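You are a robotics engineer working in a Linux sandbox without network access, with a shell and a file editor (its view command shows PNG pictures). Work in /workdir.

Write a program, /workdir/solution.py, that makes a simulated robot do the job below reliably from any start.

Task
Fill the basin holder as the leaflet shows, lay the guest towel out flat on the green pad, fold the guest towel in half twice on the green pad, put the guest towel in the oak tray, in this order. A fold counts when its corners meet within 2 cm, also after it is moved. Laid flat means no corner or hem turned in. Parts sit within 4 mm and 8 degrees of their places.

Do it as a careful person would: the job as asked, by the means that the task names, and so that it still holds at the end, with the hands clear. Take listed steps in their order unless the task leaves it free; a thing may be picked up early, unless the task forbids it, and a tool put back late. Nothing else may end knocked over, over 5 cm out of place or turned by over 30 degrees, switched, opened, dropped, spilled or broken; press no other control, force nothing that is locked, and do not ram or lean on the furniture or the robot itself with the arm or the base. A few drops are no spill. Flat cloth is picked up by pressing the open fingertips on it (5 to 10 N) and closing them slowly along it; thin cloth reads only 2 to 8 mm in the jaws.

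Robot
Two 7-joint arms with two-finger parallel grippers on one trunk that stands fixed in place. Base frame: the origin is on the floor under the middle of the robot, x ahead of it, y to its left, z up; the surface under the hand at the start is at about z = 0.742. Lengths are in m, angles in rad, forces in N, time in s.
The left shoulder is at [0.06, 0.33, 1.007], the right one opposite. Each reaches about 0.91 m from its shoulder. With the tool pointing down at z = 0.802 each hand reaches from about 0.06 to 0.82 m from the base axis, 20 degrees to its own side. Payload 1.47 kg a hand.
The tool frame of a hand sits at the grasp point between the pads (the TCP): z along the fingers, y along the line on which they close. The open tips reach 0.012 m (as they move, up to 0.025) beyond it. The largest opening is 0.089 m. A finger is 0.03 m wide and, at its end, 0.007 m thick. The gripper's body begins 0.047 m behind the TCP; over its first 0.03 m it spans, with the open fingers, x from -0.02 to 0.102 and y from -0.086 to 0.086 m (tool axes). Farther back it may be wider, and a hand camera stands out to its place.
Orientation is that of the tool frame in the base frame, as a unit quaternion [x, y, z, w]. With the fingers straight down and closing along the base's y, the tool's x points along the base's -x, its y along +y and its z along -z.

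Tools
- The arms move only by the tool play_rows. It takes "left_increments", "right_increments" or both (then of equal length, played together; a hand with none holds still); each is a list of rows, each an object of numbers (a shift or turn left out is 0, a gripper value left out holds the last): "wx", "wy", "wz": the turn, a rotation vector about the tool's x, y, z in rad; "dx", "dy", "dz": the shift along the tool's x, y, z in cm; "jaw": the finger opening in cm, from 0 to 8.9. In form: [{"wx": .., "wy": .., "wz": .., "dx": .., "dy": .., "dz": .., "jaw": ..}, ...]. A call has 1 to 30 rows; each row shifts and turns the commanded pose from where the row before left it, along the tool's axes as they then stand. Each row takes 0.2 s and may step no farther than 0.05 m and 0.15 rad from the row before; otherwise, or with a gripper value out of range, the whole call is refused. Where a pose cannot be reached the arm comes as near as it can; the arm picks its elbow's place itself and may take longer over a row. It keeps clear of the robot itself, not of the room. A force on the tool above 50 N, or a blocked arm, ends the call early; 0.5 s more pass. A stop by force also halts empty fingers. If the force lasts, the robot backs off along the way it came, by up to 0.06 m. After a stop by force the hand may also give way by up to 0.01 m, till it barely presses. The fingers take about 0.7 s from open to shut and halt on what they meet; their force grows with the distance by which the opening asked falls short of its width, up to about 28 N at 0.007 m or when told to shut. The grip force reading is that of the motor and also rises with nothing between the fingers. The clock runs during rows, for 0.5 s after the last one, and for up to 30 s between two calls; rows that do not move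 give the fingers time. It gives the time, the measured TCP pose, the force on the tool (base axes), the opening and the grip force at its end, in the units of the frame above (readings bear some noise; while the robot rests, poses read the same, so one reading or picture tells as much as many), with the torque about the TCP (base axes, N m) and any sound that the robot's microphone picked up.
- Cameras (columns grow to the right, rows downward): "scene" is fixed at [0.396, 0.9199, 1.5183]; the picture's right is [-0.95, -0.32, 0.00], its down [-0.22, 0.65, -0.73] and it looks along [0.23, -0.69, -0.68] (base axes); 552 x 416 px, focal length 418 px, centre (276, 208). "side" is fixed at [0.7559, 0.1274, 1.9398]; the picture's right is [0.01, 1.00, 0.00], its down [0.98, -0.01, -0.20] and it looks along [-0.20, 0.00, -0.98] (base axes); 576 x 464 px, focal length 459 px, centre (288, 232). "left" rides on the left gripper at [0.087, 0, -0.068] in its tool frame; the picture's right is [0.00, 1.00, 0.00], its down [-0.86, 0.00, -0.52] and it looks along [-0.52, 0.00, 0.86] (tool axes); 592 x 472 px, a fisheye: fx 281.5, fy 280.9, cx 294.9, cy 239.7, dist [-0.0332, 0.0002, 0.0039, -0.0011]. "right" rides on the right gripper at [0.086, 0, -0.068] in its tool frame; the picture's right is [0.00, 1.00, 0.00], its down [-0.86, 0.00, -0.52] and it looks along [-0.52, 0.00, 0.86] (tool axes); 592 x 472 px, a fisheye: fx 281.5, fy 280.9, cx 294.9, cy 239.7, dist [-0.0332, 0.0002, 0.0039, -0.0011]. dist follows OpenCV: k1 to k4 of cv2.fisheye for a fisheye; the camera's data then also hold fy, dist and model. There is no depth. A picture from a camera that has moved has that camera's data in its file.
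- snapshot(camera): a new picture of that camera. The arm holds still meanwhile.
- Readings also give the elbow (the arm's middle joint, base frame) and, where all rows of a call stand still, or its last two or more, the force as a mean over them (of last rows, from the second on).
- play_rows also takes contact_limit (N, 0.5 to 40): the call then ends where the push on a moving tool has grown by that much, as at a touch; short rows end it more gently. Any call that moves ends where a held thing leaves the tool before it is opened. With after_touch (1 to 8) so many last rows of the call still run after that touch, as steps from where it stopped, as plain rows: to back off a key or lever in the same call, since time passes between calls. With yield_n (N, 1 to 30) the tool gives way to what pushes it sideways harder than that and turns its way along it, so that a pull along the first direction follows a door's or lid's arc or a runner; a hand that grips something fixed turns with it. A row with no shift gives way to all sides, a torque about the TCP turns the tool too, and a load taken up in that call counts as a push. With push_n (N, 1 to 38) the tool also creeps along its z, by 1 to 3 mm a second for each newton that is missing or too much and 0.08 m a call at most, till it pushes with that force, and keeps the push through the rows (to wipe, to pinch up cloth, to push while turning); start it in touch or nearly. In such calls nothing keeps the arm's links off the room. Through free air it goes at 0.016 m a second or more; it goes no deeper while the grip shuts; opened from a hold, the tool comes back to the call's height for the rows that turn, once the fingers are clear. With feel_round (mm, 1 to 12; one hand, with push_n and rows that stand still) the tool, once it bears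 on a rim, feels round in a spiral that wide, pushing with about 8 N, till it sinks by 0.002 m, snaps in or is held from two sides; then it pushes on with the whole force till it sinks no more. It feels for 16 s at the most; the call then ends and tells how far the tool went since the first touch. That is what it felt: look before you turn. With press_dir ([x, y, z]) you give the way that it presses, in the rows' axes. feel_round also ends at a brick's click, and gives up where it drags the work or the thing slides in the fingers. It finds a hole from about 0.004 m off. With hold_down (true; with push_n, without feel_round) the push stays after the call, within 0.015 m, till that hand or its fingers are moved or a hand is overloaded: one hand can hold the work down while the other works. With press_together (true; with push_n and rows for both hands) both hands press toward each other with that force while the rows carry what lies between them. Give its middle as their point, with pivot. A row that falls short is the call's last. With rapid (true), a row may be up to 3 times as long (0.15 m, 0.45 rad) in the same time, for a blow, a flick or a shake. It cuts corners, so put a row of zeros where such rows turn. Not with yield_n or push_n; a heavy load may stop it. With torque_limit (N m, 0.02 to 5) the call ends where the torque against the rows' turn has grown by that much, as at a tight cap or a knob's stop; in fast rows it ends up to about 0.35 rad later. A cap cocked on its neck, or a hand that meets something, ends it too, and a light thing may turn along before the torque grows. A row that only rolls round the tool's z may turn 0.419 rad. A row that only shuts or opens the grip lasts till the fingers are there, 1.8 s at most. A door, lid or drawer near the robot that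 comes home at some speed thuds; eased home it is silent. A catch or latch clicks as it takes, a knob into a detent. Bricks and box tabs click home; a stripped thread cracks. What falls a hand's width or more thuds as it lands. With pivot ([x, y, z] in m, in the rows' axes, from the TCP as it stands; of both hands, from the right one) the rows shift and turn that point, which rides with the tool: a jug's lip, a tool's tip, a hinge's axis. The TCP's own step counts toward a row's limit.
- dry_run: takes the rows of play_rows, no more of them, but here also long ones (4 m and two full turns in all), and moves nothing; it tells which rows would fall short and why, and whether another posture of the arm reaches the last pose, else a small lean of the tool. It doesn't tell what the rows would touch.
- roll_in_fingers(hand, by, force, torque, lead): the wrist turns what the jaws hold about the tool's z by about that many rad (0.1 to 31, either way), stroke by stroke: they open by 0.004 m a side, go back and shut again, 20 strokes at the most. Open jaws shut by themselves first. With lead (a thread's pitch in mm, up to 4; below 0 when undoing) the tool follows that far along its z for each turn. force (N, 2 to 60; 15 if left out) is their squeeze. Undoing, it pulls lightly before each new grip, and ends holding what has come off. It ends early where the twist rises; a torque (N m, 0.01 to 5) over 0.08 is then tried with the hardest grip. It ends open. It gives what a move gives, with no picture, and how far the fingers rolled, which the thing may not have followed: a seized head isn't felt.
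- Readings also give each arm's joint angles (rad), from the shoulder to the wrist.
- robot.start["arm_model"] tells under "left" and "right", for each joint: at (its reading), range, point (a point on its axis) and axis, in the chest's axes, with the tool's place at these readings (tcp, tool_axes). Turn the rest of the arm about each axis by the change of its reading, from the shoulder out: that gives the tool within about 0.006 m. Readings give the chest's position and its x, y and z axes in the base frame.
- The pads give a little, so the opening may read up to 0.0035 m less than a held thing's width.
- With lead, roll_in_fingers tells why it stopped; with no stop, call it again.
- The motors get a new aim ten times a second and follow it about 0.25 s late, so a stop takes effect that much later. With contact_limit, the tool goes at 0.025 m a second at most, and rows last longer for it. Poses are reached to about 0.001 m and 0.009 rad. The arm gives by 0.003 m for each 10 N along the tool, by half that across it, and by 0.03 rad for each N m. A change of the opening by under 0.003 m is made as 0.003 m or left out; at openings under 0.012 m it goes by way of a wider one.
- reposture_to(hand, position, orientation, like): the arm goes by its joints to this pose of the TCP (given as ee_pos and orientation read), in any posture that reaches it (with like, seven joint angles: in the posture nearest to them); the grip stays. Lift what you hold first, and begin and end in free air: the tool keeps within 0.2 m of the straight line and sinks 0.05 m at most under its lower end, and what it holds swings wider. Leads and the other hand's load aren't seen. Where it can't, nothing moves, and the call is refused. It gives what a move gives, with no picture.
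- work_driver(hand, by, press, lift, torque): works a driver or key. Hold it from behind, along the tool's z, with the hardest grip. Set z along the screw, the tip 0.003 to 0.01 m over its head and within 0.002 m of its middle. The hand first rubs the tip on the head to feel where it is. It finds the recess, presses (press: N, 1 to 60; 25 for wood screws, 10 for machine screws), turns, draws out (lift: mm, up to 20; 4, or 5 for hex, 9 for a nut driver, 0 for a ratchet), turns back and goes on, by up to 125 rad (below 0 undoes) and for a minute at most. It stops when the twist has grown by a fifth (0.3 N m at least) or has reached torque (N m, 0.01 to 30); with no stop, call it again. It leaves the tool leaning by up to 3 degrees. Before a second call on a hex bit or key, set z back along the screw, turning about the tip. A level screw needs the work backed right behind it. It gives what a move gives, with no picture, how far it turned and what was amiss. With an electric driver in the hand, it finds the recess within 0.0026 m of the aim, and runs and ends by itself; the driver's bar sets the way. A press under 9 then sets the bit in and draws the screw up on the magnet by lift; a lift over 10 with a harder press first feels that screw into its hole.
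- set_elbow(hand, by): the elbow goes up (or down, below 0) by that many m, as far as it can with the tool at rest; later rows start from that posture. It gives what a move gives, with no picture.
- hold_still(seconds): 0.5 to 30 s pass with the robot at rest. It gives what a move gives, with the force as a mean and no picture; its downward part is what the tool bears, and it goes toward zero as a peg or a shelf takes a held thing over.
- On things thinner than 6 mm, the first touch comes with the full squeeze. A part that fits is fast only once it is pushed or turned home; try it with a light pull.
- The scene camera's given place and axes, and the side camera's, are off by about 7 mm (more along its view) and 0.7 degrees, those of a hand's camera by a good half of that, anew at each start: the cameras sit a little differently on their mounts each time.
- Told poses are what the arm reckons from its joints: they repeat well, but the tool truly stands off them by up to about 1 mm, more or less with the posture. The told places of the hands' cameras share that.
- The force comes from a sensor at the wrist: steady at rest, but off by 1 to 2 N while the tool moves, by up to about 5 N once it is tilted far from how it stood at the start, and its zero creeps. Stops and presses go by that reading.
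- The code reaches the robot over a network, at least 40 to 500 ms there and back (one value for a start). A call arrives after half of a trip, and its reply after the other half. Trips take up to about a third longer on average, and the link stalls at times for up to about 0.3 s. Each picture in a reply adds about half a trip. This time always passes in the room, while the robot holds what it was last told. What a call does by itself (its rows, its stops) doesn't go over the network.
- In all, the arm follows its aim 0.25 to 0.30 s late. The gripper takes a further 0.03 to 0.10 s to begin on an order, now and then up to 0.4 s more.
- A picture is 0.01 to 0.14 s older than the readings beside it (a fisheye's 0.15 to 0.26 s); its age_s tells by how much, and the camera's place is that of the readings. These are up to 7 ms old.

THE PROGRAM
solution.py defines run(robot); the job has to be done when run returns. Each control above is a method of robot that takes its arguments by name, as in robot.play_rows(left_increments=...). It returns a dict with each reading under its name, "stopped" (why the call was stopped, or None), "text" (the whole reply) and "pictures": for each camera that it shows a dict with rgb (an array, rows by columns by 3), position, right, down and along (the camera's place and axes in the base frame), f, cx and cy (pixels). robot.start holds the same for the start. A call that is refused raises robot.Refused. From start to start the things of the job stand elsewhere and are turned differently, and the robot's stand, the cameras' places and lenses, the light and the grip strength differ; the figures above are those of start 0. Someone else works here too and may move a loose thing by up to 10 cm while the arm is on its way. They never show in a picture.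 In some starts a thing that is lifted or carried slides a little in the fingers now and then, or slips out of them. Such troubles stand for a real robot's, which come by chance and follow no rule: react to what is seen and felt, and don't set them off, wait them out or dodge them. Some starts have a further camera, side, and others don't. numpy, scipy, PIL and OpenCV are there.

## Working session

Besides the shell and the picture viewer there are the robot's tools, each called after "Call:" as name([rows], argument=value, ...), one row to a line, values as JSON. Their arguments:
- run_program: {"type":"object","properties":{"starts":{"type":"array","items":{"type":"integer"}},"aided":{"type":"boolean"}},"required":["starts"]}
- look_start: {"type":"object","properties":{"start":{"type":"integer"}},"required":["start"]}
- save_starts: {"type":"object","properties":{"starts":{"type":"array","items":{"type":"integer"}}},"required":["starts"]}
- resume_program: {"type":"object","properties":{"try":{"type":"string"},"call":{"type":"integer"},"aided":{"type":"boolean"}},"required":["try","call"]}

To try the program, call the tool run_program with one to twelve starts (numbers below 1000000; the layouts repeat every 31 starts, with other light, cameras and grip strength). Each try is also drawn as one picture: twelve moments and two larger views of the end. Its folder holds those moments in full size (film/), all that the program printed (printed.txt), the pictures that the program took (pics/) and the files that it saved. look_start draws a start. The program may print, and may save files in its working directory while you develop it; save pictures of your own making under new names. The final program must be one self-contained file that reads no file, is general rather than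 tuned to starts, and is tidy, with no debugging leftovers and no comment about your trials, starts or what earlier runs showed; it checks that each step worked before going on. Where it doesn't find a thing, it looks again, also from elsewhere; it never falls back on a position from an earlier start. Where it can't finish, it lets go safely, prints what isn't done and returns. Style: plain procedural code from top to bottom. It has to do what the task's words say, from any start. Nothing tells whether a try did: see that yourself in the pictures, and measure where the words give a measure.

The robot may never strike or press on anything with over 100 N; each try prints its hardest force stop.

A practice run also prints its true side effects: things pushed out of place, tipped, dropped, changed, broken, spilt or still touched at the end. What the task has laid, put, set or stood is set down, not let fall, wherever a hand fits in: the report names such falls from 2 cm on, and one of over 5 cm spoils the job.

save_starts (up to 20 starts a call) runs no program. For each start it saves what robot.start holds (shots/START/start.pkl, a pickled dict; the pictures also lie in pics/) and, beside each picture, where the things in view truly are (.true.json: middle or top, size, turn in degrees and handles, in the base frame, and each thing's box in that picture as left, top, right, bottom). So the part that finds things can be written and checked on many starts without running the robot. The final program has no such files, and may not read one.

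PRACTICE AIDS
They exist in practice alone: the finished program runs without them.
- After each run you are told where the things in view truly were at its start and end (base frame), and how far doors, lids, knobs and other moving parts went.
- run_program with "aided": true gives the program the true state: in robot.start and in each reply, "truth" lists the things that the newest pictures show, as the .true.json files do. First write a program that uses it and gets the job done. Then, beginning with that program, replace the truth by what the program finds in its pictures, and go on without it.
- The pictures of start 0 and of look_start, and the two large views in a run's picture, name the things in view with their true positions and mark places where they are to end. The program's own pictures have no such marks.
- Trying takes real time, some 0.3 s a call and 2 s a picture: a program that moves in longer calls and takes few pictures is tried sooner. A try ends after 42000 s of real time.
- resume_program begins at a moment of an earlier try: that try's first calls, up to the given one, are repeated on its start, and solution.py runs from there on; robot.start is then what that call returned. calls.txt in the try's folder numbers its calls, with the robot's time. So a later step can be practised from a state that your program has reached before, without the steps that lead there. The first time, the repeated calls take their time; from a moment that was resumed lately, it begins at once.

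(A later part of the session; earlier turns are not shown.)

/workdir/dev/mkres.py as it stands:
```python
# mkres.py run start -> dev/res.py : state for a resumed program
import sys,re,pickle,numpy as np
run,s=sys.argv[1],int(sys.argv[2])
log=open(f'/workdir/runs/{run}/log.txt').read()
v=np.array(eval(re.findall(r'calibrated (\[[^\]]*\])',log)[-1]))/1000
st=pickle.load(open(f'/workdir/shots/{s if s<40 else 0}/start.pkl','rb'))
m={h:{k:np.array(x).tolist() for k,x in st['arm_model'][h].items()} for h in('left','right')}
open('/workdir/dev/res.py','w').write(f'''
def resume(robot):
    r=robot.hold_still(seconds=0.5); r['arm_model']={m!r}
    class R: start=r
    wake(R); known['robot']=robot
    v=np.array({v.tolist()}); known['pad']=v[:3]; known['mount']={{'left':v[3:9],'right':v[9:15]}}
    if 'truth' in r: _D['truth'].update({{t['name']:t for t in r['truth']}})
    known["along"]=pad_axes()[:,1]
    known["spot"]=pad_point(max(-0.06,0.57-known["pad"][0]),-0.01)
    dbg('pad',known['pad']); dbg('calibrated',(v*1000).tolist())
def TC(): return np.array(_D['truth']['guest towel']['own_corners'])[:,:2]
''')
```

```bash
cd /workdir; cat v/cal2.txt; ls runs | tail -2
```

```text
1 [ -0.5   0.7   3.8  -0.4  -0.8  -0.   -2.1   3.1 -11.2  -2.2  -0.7   3.8  -1.2   5.7   0.3  -0.2   5.    4.9] [1. 1. 3. 3. 3. 1. 2. 2. 2. 2. 2. 1. 1. 1.]
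2 [ 0.   0.2  1.5 -1.1  3.6  1.7 -0.7 -5.8 -0.9  1.6 -2.6  3.6 -0.9  5.6 -0.9  0.1  3.3  3.4] [1. 2. 2. 3. 2. 3. 2. 1. 2. 1. 2. 2. 1. 1.]
3 [-0.2 -0.8 -0.   4.1  3.2  1.9 -9.2  7.2  3.   1.2  2.6 -6.   0.4  5.4  1.  -0.   4.6  4.9] [1. 1. 2. 1. 1. 2. 1. 1. 2. 2. 1. 1. 2. 4.]
8 [  0.1   1.2   2.2   3.4  -0.9 -11.4  -1.6  -4.1  -2.1   5.2   1.5   2.1  -5.5   4.5   3.2  -0.3   4.9   5. ] [1. 1. 2. 2. 3. 2. 1. 1. 2. 2. 1. 1. 2. 1.]
13 [ -0.9  -0.4   0.3  -0.9   0.7   1.1  -5.7   1.2   1.3   1.1   1.2 -12.6  -0.7  -5.5  -2.9  -0.    4.1   4.1] [2. 1. 1. 1. 5. 1. 3. 1. 1. 3. 1. 1. 8. 1.]
15 [-0.4  0.4  2.   0.   4.8  1.5 -1.9 -1.4 -4.8 -1.6  4.3 -0.2 -2.  -8.8 -3.9 -0.2  5.   5.3] [1. 2. 1. 1. 2. 1. 1. 1. 2. 1. 6. 2. 1. 1.]
16 [-0.3 -0.8  2.7 -2.3  1.9  2.8  7.3  2.4 -1.4  2.6 -0.6  7.6  1.4  0.8 -0.3 -0.6  6.1  6.7] [ 1.  3.  3.  2.  2.  2.  2.  1.  2. 19.  1.  3.  1.  2.]
19 [-1.4  1.3  2.1  6.   2.8  0.4 -5.1  3.9  2.9  0.6 -1.4 -5.1  1.7  8.6 -0.1 -0.3  4.6  4.7] [1. 1. 2. 1. 2. 2. 1. 1. 4. 4. 1. 1. 1. 2.]
21 [ 0.6 -1.  -0.8  4.8 -1.1  0.3 -5.4  2.9  0.9  1.9  4.7  6.6  3.4 -3.  -0.7 -0.1  5.1  5.6] [1. 2. 2. 2. 2. 1. 1. 1. 1. 2. 1. 1. 1. 1.]
25 [ 0.4  0.4  2.7  0.9 -3.8 -3.8 -2.8 -0.  -0.2  9.7 -0.7  0.1 -8.4 -4.6 -2.4 -0.2  5.3  5.7] [0. 1. 1. 1. 1. 1. 1. 1. 3. 1. 1. 1. 2. 1.]
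26 [  0.    0.3   1.4  -1.6   5.   -5.8   8.8  -7.6   4.5   0.7   1.7  -3.9  -4.2 -10.2   3.8  -0.3   5.6   5.9] [1. 2. 2. 1. 1. 1. 2. 1. 2. 4. 3. 1. 1. 1.]
29 [ 0.2  0.   2.5 -1.3 -0.4 -4.3  1.4 -5.1 -2.1  1.   3.1 -2.1  0.5  8.4 -0.1 -0.5  5.7  6.1] [2. 1. 2. 1. 2. 1. 1. 2. 2. 1. 2. 2. 2. 1.]
008_start8
009_start25
```

```bash
cd /workdir
grep -v above runs/009_start25/log.txt | sed 's/, /,/g; s/0\././g' | cut -c1-200; ls runs/009_start25/pics/*.png | xargs -n1 basename | tr '\n' ' '
```

```text
[117/1016 c0] pad [ .527 -.1    .005]
[117/1016 c0] calibrated [527.0,-10.3,5.1,2.6,-14.4,-6.3,-26.7,2.3,-2.4,9.4,-5.7,-.1,-2.4,-4.0,-4.3,2057.9]
[118/1024 c3] seen l[.57,.1,.98] F[-.1,.0,.0] o88.4 r[.57,-.321,.98] F[-.3,1.2,-.2] o88.0
[118/1024 c3]       T [[.432,.134,.746],[.668,.109,.745],[.669,-.313,.746],[.412,-.295,.746]] .95 .764 
[129/1094 c7] shut l[.463,.114,.77] F[-4.0,.2,5.9] o4.8 r[.466,-.279,.77] F[-4.7,.2,6.6] o14.5
[129/1094 c7]       T [[.465,.132,.744],[.668,.109,.745],[.669,-.313,.745],[.461,-.298,.747]] .82 .775 
[132/1128 c10] lifted l[.463,.115,.808] F[-.7,-.1,-.8] o4.8 r[.467,-.28,.809] F[.1,.2,.0] o12.4
[132/1128 c10]       T [[.466,.133,.783],[.668,.109,.745],[.669,-.313,.745],[.459,-.294,.768]] .81 .803 
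[135/1159 c13] laid l[.4,.097,.774] F[-.4,-.1,-.3] o4.8 r[.402,-.296,.774] F[1.1,.4,1.0] o11.5
[135/1159 c13]       T [[.399,.116,.749],[.645,.103,.745],[.612,-.331,.745],[.4,-.311,.744]] .91 .773 
[136/1171 c14] opened l[.386,.097,.774] F[.0,-.3,-.3] o3.0 r[.388,-.296,.774] F[.4,.2,.2] o3.0
[136/1171 c14]       T [[.394,.116,.745],[.644,.103,.745],[.61,-.331,.745],[.398,-.31,.745]] .92 .775 
[140/1192 c18] seen l[.572,.101,.978] F[-.1,-.2,-.4] o88.4 r[.57,-.32,.979] F[-.4,1.1,-.1] o88.4
[140/1192 c18]       T [[.387,.115,.745],[.644,.103,.745],[.61,-.331,.745],[.398,-.31,.745]] .91 .777 
[156/1324 c22] shut l[.413,.098,.772] F[4.1,2.2,8.9] o6.1 r[.407,-.291,.773] F[-3.1,-1.5,7.9] o8.0
[156/1324 c22]       T [[.412,.115,.755],[.643,.103,.745],[.61,-.331,.745],[.393,-.306,.744]] .9 .772 
[158/1353 c25] lifted l[.408,.097,.806] F[-.3,-.4,-.5] o5.3 r[.409,-.292,.812] F[.0,.1,.0] o3.6
[158/1353 c25]       T [[.408,.115,.789],[.631,.104,.745],[.61,-.331,.745],[.397,-.301,.745]] .85 .806 
[162/1391 c28]    ! play_rows left hand out of reach,approached as far as the arm can: row 9 (row 9: the arm is stretched; short by .022 m and .087 rad)
063_right.png 066_left.png 067_right.png 074_left.png 075_right.png 077_left.png 078_right.png 084_left.png 085_right.png 092_left.png 093_right.png 095_left.png 096_right.png 
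```

```bash
cd /workdir; ls dev; wc -l dev/*.py; nproc
```

```text
build.sh
col.py
common.py
dbg.py
e1.py
e2.py
e3.py
e4.py
e5.py
leaf.py
lg.sh
lib0.py
map.py
maps.sh
mkres.py
mont.py
p0_head.py
p1_motion.py
p2_camera.py
p4_towel.py
rect.py
res.py
t_cal.py
t_cal2.py
tab.py
tow.py
   30 dev/col.py
   22 dev/common.py
   28 dev/dbg.py
   13 dev/e1.py
   21 dev/e2.py
   36 dev/e3.py
   31 dev/e4.py
   41 dev/e5.py
   21 dev/leaf.py
  122 dev/lib0.py
   26 dev/map.py
   19 dev/mkres.py
   18 dev/mont.py
   26 dev/p0_head.py
  229 dev/p1_motion.py
  181 dev/p2_camera.py
  361 dev/p4_towel.py
   30 dev/rect.py
   11 dev/res.py
   12 dev/t_cal.py
   23 dev/t_cal2.py
   13 dev/tab.py
   16 dev/tow.py
 1330 total
2
```

```bash
cd /workdir; cat dev/p0_head.py dev/p1_motion.py dev/p2_camera.py
```

```text
"""Fill the basin holder, lay the guest towel flat, fold it twice and put it in the oak tray."""
import cv2
import numpy as np
from scipy import ndimage
from scipy.optimize import least_squares
from scipy.spatial.transform import Rotation

HANDS = ("left", "right")
OTHER = {"left": "right", "right": "left"}
SIDE = {"left": 1.0, "right": -1.0}
UP = np.array([0.0, 0.0, 1.0])

# Sizes of the things, in m.
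TABLE_Z = 0.740
PAD_Z = 0.742
PAD_HALF = np.array([0.22, 0.25])
TOWEL_LONG, TOWEL_SHORT = 0.43, 0.27

# What the program has learnt so far: the last readings, the commanded poses, the things' places.
known = {}


class Trouble(Exception):
    """A step did not work."""


# ---------------------------------------------------------------- geometry

def unit(v):
    v = np.asarray(v, float)
    return v / (np.linalg.norm(v) + 1e-12)


def wrap(angle):
    return (angle + np.pi) % (2 * np.pi) - np.pi


def bearing(v):
    return np.arctan2(v[1], v[0])


def heading(angle):
    return np.array([np.cos(angle), np.sin(angle)])


def across(v):
    """The level vector a quarter turn to the left of v."""
    return np.array([-v[1], v[0]])


def at(xy, z):
    return np.array([xy[0], xy[1], z], float)


def spin(vector):
    return Rotation.from_rotvec(np.asarray(vector, float)).as_matrix()


def turn_between(a, b):
    return Rotation.from_matrix(a.T @ b).as_rotvec()


def tool(yaw, lean=0.0, towards=None):
    """Tool axes: fingers down, camera on the side of yaw, the tips leaning to the bearing given."""
    c, s = np.cos(yaw), np.sin(yaw)
    towards = yaw if towards is None else towards
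    return spin(-lean * at(across(heading(towards)), 0)) @ np.array([[c, s, 0], [s, -c, 0], [0, 0, -1.0]])


def tip_reach(opening):
    """How far the fingertips stand beyond the TCP at this opening."""
    return np.sqrt(0.055 ** 2 - (opening / 2 - 0.009) ** 2) - 0.030


# ---------------------------------------------------------------- the arms

def shoulder(hand):
    return known["chest"] + known["chest_axes"] @ known["model"][hand]["point"][0]


def outward(hand, point):
    return bearing(np.asarray(point)[:2] - shoulder(hand)[:2])


def stretch_of(hand, point, axes):
    """How far from the shoulder the wrist has to be for this pose; the arm spans 0.649 m."""
    wrist = point - 0.247 * axes[:, 2] - shoulder(hand)
    along = wrist @ axes[:, 2]
    return np.hypot(along, np.linalg.norm(wrist - along * axes[:, 2]) - 0.076)


def in_reach(hand, point, axes):
    return stretch_of(hand, point, axes) < 0.636


def leaning(hand, point, yaw, least=0.0):
    """The pose at this point that leans outward no more than the reach asks for."""
    for lean in np.arange(least, 1.4, 0.04):
        axes = tool(yaw, lean, outward(hand, point))
        if stretch_of(hand, point, axes) < 0.62:
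            break
    return np.asarray(point, float), axes


def easy_yaw(hand, point, yaw):
    """Of yaw and its opposite, the one with the last joint nearer to the middle of its range."""
    out = outward(hand, point)
    return out + wrap(2 * (yaw - out)) / 2


def forward(hand, joints):
    """The TCP, the tool axes, and the joints' points and axes at these joint angles."""
    model = known["model"][hand]
    turn, shift, points, axes = known["chest_axes"], known["chest"], [], []
    for point, axis, angle in zip(np.array(model["point"]), model["axis"], np.subtract(joints, model["at"])):
        points.append(turn @ point + shift)
        axes.append(turn @ unit(axis))
        step = spin(unit(axis) * angle)
        shift, turn = shift + turn @ (point - step @ point), turn @ step
    return turn @ model["tcp"] + shift, turn @ np.array(model["tool_axes"]).T, np.array(points), np.array(axes)


def inverse(hand, point, axes, joints=None):
    """Joint angles for a pose, elbow up unless others are given to begin from; None if out of reach."""
    model = known["model"][hand]
    low, high = np.array(model["range"]).T
    if joints is None:
        out = outward(hand, point)
        joints = np.array([out * model["axis"][0][2], 0.2, 0, 1.6, 0, 1.3, SIDE[hand] * wrap(bearing(axes[:, 0]) - out)])
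    for _ in range(60):
        tcp, now, points, pivots = forward(hand, joints)
        miss = np.r_[point - tcp, 0.3 * now @ turn_between(now, axes)]
        if np.linalg.norm(miss) < 5e-4:
            return joints
        slope = np.r_[np.cross(pivots, tcp - points).T, 0.3 * pivots.T]
        step = slope.T @ np.linalg.solve(slope @ slope.T + 1e-4 * np.eye(6), miss)
        joints = np.clip(joints + step * min(1, 0.3 / np.abs(step).max()), low + 0.05, high - 0.05)
    return None


def pose(hand):
    reply = known["reply"]
    return np.array(reply[hand + "_ee_pos"], float), Rotation.from_quat(reply[hand + "_orientation"]).as_matrix()


def opening(hand):
    return known["reply"][hand + "_opening"]


def force(hand):
    return np.array(known["reply"][hand + "_force"], float)


def call(control, **arguments):
    reply = getattr(known["robot"], control)(**arguments)
    if "left_ee_pos" in reply:
        known["reply"] = reply
    dbg_reply(control, reply)  #DBG
    return reply


def rows_along(poses, costs, count, ease):
    """So many rows that lead through the poses; costs is the running length of the way in rows."""
    share = np.arange(1, count + 1) / count
    if ease:
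        share = share - 0.6 * np.sin(2 * np.pi * share) / (2 * np.pi)
    rows, (point, axes) = [], poses[0]
    for cost in share * costs[-1]:
        leg = min(np.searchsorted(costs, cost, "right"), len(poses) - 1)
        part = (cost - costs[leg - 1]) / (costs[leg] - costs[leg - 1])
        (p0, a0), (p1, a1) = poses[leg - 1], poses[leg]
        next_point, next_axes = p0 + part * (p1 - p0), a0 @ spin(part * turn_between(a0, a1))
        values = np.r_[100 * axes.T @ (next_point - point), turn_between(axes, next_axes)]
        rows.append(dict(zip(("dx", "dy", "dz", "wx", "wy", "wz"), values.tolist())))
        point, axes = next_point, next_axes
    return rows


def play(rows, **options):
    """Play each hand's rows together. Tells whether they all ran."""
    for first in range(0, len(next(iter(rows.values()))), 30):
        reply = call("play_rows", **{hand + "_increments": part[first:first + 30] for hand, part in rows.items()}, **options)
        if reply["stopped"] or "out of reach" in reply["text"]:
            known["aim"].update({hand: pose(hand) for hand in rows})
            return False
    return True


def roll_of(hand, point, axes):
    """About the last joint's angle in this pose: 0 with the camera on the far side."""
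    out = outward(hand, point)
    upright = Rotation.align_vectors([-UP], [axes[:, 2]])[0].as_matrix() @ axes
    return wrap(bearing(upright[:, 0]) - out)


def move(ways, speed=0.24, jaw=None, ease=False, rest=0, **options):
    """Lead each hand through its way, a list of points or (point, axes). Tells whether they all arrived."""
    plans = {}
    for hand, way in ways.items():
        poses = [known["aim"][hand]]
        for stop in way:
            stop = stop if isinstance(stop, tuple) else (np.asarray(stop, float), poses[-1][1])
            rolls = roll_of(hand, *poses[-1]), roll_of(hand, *stop)
            if abs(rolls[0] - rolls[1]) > 2.2:
                middle = (poses[-1][0] + stop[0]) / 2
                poses.append(leaning(hand, middle, outward(hand, middle) + np.mean(rolls)))
            poses.append(stop)
        legs = [max(np.linalg.norm(b[0] - a[0]) / (0.2 * speed), np.linalg.norm(turn_between(a[1], b[1])) / 0.145, 1e-6)
                for a, b in zip(poses, poses[1:])]
        plans[hand] = poses, np.r_[0, np.cumsum(legs)]
    count = int(np.ceil(max(costs[-1] for _, costs in plans.values()) * (1.6 if ease else 1)))
    rows = {hand: rows_along(*plan, count, ease) + [{"dz": 0.0}] * rest for hand, plan in plans.items()}
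    if jaw is not None:
        for hand in rows:
            rows[hand][0]["jaw"] = 100.0 * jaw
    if not play(rows, **options):
        return False
    for hand, (poses, _) in plans.items():
        astray = np.linalg.norm(pose(hand)[0] - poses[-1][0]) > 0.012
        known["aim"][hand] = pose(hand) if astray else poses[-1]
    return True


def go(ways, **options):
    """A move that has to arrive."""
    if not move(ways, **options):
        raise Trouble("a move was cut short: %s" % (known["reply"]["stopped"] or "out of reach"))


def aimed(hand, shift=0.0):
    return known["aim"][hand][0] + shift


def set_jaws(hands, width):
    play({hand: [{"jaw": 100.0 * width}] for hand in hands})


def reposture(hand, point, axes):
    """Go to a pose by the joints, elbow up."""
    joints = inverse(hand, point, axes)
    if joints is None:
        raise Trouble("no posture for the %s arm" % hand)
    call("reposture_to", hand=hand, position=np.asarray(point, float).tolist(),
         orientation=Rotation.from_matrix(axes).as_quat().tolist(), like=joints.tolist())
    known["aim"][hand] = pose(hand)


def wake(robot):
    start = robot.start
    known.clear()
    known.update(robot=robot, reply=start, model=start["arm_model"], chest=np.array(start["chest position"], float),
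                 chest_axes=np.array(start["chest axes"], float).T, mount={}, tint={})
    known["aim"] = {hand: pose(hand) for hand in HANDS}


# ---------------------------------------------------------------- the hand cameras

def view_of(hand, picture):
    """A hand's picture with its colours as logs of red and blue over green, and the parts free of the gripper."""
    rgb = picture["rgb"].astype(np.float32)
    logs = np.log(cv2.GaussianBlur(rgb, (0, 0), 0.8) + 2)
    view = dict(picture, hand=hand, rgb=rgb, light=logs[..., 1], tint=logs[..., [0, 2]] - logs[..., 1:2])
    rows, columns = np.indices(rgb.shape[:2])
    inside = np.hypot(columns - view["cx"], rows - view["cy"]) < 1.02 * view["f"]
    body = rows > view["cy"] + 0.55 * view["f"]
    dark = (rgb.max(-1) < 62) & (rows > view["cy"]) & (np.abs(view["tint"]).max(-1) < 0.3)
    fingers = cv2.morphologyEx(dark.astype(np.uint8), cv2.MORPH_CLOSE, np.ones((11, 11), np.uint8))
    fingers = cv2.morphologyEx(fingers, cv2.MORPH_OPEN, np.ones((5, 5), np.uint8))
    view["free"] = inside & ~body & (cv2.dilate(fingers, np.ones((9, 9), np.uint8)) == 0)
    green = view["free"] & (view["tint"][..., 0] < -0.09) & (view["tint"][..., 1] < -0.05) & (view["light"] > 4.2)
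    if green.sum() > 8000 or hand not in known["tint"]:
        known["tint"][hand] = np.median(view["tint"][green], axis=0) if green.any() else np.array([-0.21, -0.25])
    view["red"], view["blue"] = np.moveaxis(view["tint"] - known["tint"][hand], -1, 0).astype(np.float32)
    return view


def look(hand):
    return view_of(hand, call("snapshot", camera=hand)["pictures"][hand])


def camera_pose(view, mount=None):
    """The camera's place and axes, with its mount's error taken out."""
    mount = known["mount"].get(view["hand"], np.zeros(6)) if mount is None else mount
    axes = np.array([view["right"], view["down"], view["along"]], float).T
    return view["position"] + axes @ mount[:3], axes @ spin(mount[3:])


def bend(view, angle):
    k = view["dist"]
    return angle * (1 + angle ** 2 * (k[0] + angle ** 2 * (k[1] + angle ** 2 * (k[2] + angle ** 2 * k[3]))))


def project(view, points):
    """The pixels of points in the base frame."""
    origin, axes = camera_pose(view)
    x, y, z = np.moveaxis((np.asarray(points, float) - origin) @ axes, -1, 0)
    radius = np.hypot(x, y) + 1e-12
    scale = bend(view, np.minimum(np.arctan2(radius, z), 1.6)) / radius
    return np.stack([view["cx"] + view["f"] * scale * x, view["cy"] + view["fy"] * scale * y], -1)


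def rays(view, pixels, mount=None):
    """The camera's place and the directions in which it sees these pixels."""
    origin, axes = camera_pose(view, mount)
    pixels = np.asarray(pixels, float)
    x, y = (pixels[..., 0] - view["cx"]) / view["f"], (pixels[..., 1] - view["cy"]) / view["fy"]
    radius = np.hypot(x, y) + 1e-12
    angle = radius
    for _ in range(6):
        angle = angle + radius - bend(view, angle)
    return origin, np.stack([np.sin(angle) * x / radius, np.sin(angle) * y / radius, np.cos(angle)], -1) @ axes.T


def on_level(view, pixels, z, mount=None):
    """Where the pixels' rays meet the level z, as x and y."""
    origin, ways = rays(view, pixels, mount)
    return origin[:2] + ways[..., :2] * (z - origin[2]) / np.minimum(ways[..., 2:], -1e-3)


def sample(image, pixels):
    """An image's values at a two-dimensional array of pixels."""
    return cv2.remap(image.astype(np.float32), pixels.astype(np.float32), None, cv2.INTER_LINEAR)


def on_z(xy, z):
    return np.concatenate([xy, np.broadcast_to(z, np.shape(xy)[:-1])[..., None]], -1)


def largest(mask):
    labels, count = ndimage.label(mask)
    return labels == 1 + np.argmax(np.bincount(labels.ravel())[1:]) if count else np.zeros(mask.shape, bool)


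def pad_colour(view):
    return view["free"] & (np.abs(view["red"]) < 0.13) & (np.abs(view["blue"]) < 0.13)


def table_colour(view):
    return view["free"] & (np.abs(view["red"] - 0.3) < 0.07) & (np.abs(view["blue"] - 0.02) < 0.09)


# ---------------------------------------------------------------- the pad, and the cameras' mounts

def pad_axes(pad=None):
    yaw = (known["pad"] if pad is None else pad)[2]
    return np.array([heading(yaw), across(heading(yaw))]).T


def pad_point(x, y):
    """The point x beyond and y to the left of the pad's middle."""
    return known["pad"][:2] + pad_axes() @ [x, y]


def pad_local(xy):
    return (np.asarray(xy)[..., :2] - known["pad"][:2]) @ pad_axes()


def rough_pad(views):
    """The pad's middle and turn from the green in these views, or None."""
    grid = np.moveaxis(np.mgrid[0.15:1.15:0.004, -0.6:0.6:0.004], 0, -1)
    green = np.zeros(grid.shape[:2], bool)
    for view in views:
        green |= sample(pad_colour(view), project(view, on_z(grid, PAD_Z))) > 0.5
    green = largest(ndimage.binary_opening(green, np.ones((7, 7))))
    if green.sum() < 5000:
        return None
    middle, size, degrees = cv2.minAreaRect(grid[green].astype(np.float32))
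    if np.abs(np.sort(size) - 2 * PAD_HALF).max() > 0.05:
        return None
    return np.r_[middle, wrap(4 * np.radians(degrees)) / 4]


def pad_edge_pixels(view, width):
    """Pixels on the pad's edges, sought within width of where they should be, and each edge's normal."""
    offsets = np.linspace(-width, width, 41)
    spots, normals = [], []
    for normal in np.array([[1.0, 0], [-1, 0], [0, 1], [0, -1]]):
        reach = np.abs(across(normal)) @ PAD_HALF - 0.02
        for along in np.arange(-reach, reach, 0.008):
            spots.append(normal * PAD_HALF + along * across(normal))
            normals.append(normal)
    spots, normals = np.array(spots), np.array(normals)
    lines = known["pad"][:2] + (spots[:, None] + offsets[:, None] * normals[:, None]) @ pad_axes().T
    pixels = project(view, on_z(lines, PAD_Z))
    redness = sample(view["rgb"][..., 0], pixels)
    inner, outer = redness[:, :4].mean(1), redness[:, -4:].mean(1)
    good = (sample(pad_colour(view), pixels)[:, :4].min(1) > 0.9) & (sample(view["free"], pixels).min(1) > 0.9)
    good &= (sample(view["red"], pixels)[:, -3] > 0.22) & (sample(view["blue"], pixels)[:, -3] < 0.15) & (outer > 1.3 * inner)
    share = (redness - inner[:, None]) / (outer - inner + 1e-6)[:, None]
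    after = np.clip(np.argmax(share > 0.5, axis=1), 1, 40)
    each = np.arange(len(spots))
    part = (0.5 - share[each, after - 1]) / (share[each, after] - share[each, after - 1] + 1e-9)
    found = pixels[each, after - 1] + np.clip(part, 0, 1)[:, None] * (pixels[each, after] - pixels[each, after - 1])
    return found[good], normals[good]


def calibrate(views):
    """Fit the pad's place and the errors of the cameras' mounts to the pad's edges in these views."""
    def misses(values):
        out = [values[3:15] / np.tile([0.004] * 3 + [0.007] * 3, 2)]
        for view, (pixels, normals) in zip(views, edges):
            mount = values[3:9] if view["hand"] == "left" else values[9:15]
            seen = on_level(view, pixels, PAD_Z, mount)
            distance = np.linalg.norm(on_z(seen, PAD_Z) - view["position"], axis=1)
            local = (seen - values[:2]) @ pad_axes(values)
            beyond = (local * normals).sum(1) - np.abs(normals) @ PAD_HALF
            out.append(beyond / distance ** 2 * (view["position"][2] - PAD_Z) * view["f"] - values[15])
        return np.concatenate(out)

    values = np.r_[known["pad"], np.zeros(13)]
    for width in (0.022, 0.012, 0.01):
        edges = [pad_edge_pixels(view, width) for view in views]
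        values = least_squares(misses, values, loss="soft_l1", f_scale=0.5, x_scale=[0.003] * 15 + [1]).x
        known["pad"], known["mount"] = values[:3], {"left": values[3:9], "right": values[9:15]}
    dbg("calibrated", np.round(values * 1000, 1).tolist(), [len(e[0]) for e in edges], np.median(np.abs(misses(values))))  #DBG


def find_pad():
    """Look at the pad with both hands from several sides; this also settles the cameras' mounts."""
    views = [view_of(hand, known["robot"].start["pictures"][hand]) for hand in HANDS]
    reposture("left", np.array([0.45, 0.30, 1.06]), tool(-0.5))
    reposture("right", np.array([0.45, -0.20, 1.06]), tool(0.4))
    for left, right in (((0.50, 0.16), (0.50, -0.16)), ((0.58, 0.28), (0.58, -0.04)), ((0.58, 0.04), (0.58, -0.28))):
        go({"left": [leaning("left", at(left, 1.06), 0.0, 0.2)], "right": [leaning("right", at(right, 1.06), 0.0, 0.2)]}, rest=1)
        views += [look(hand) for hand in HANDS]
        known["pad"] = rough_pad(views)
        if known["pad"] is not None:
            break
    else:
        raise Trouble("the green pad was not found")
    go({hand: [leaning(hand, at(pad_point(-0.06, SIDE[hand] * 0.2), 0.97), -SIDE[hand] * np.pi / 2)] for hand in HANDS}, rest=1)
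    views += [look(hand) for hand in HANDS]
    calibrate(views)
    return views
```

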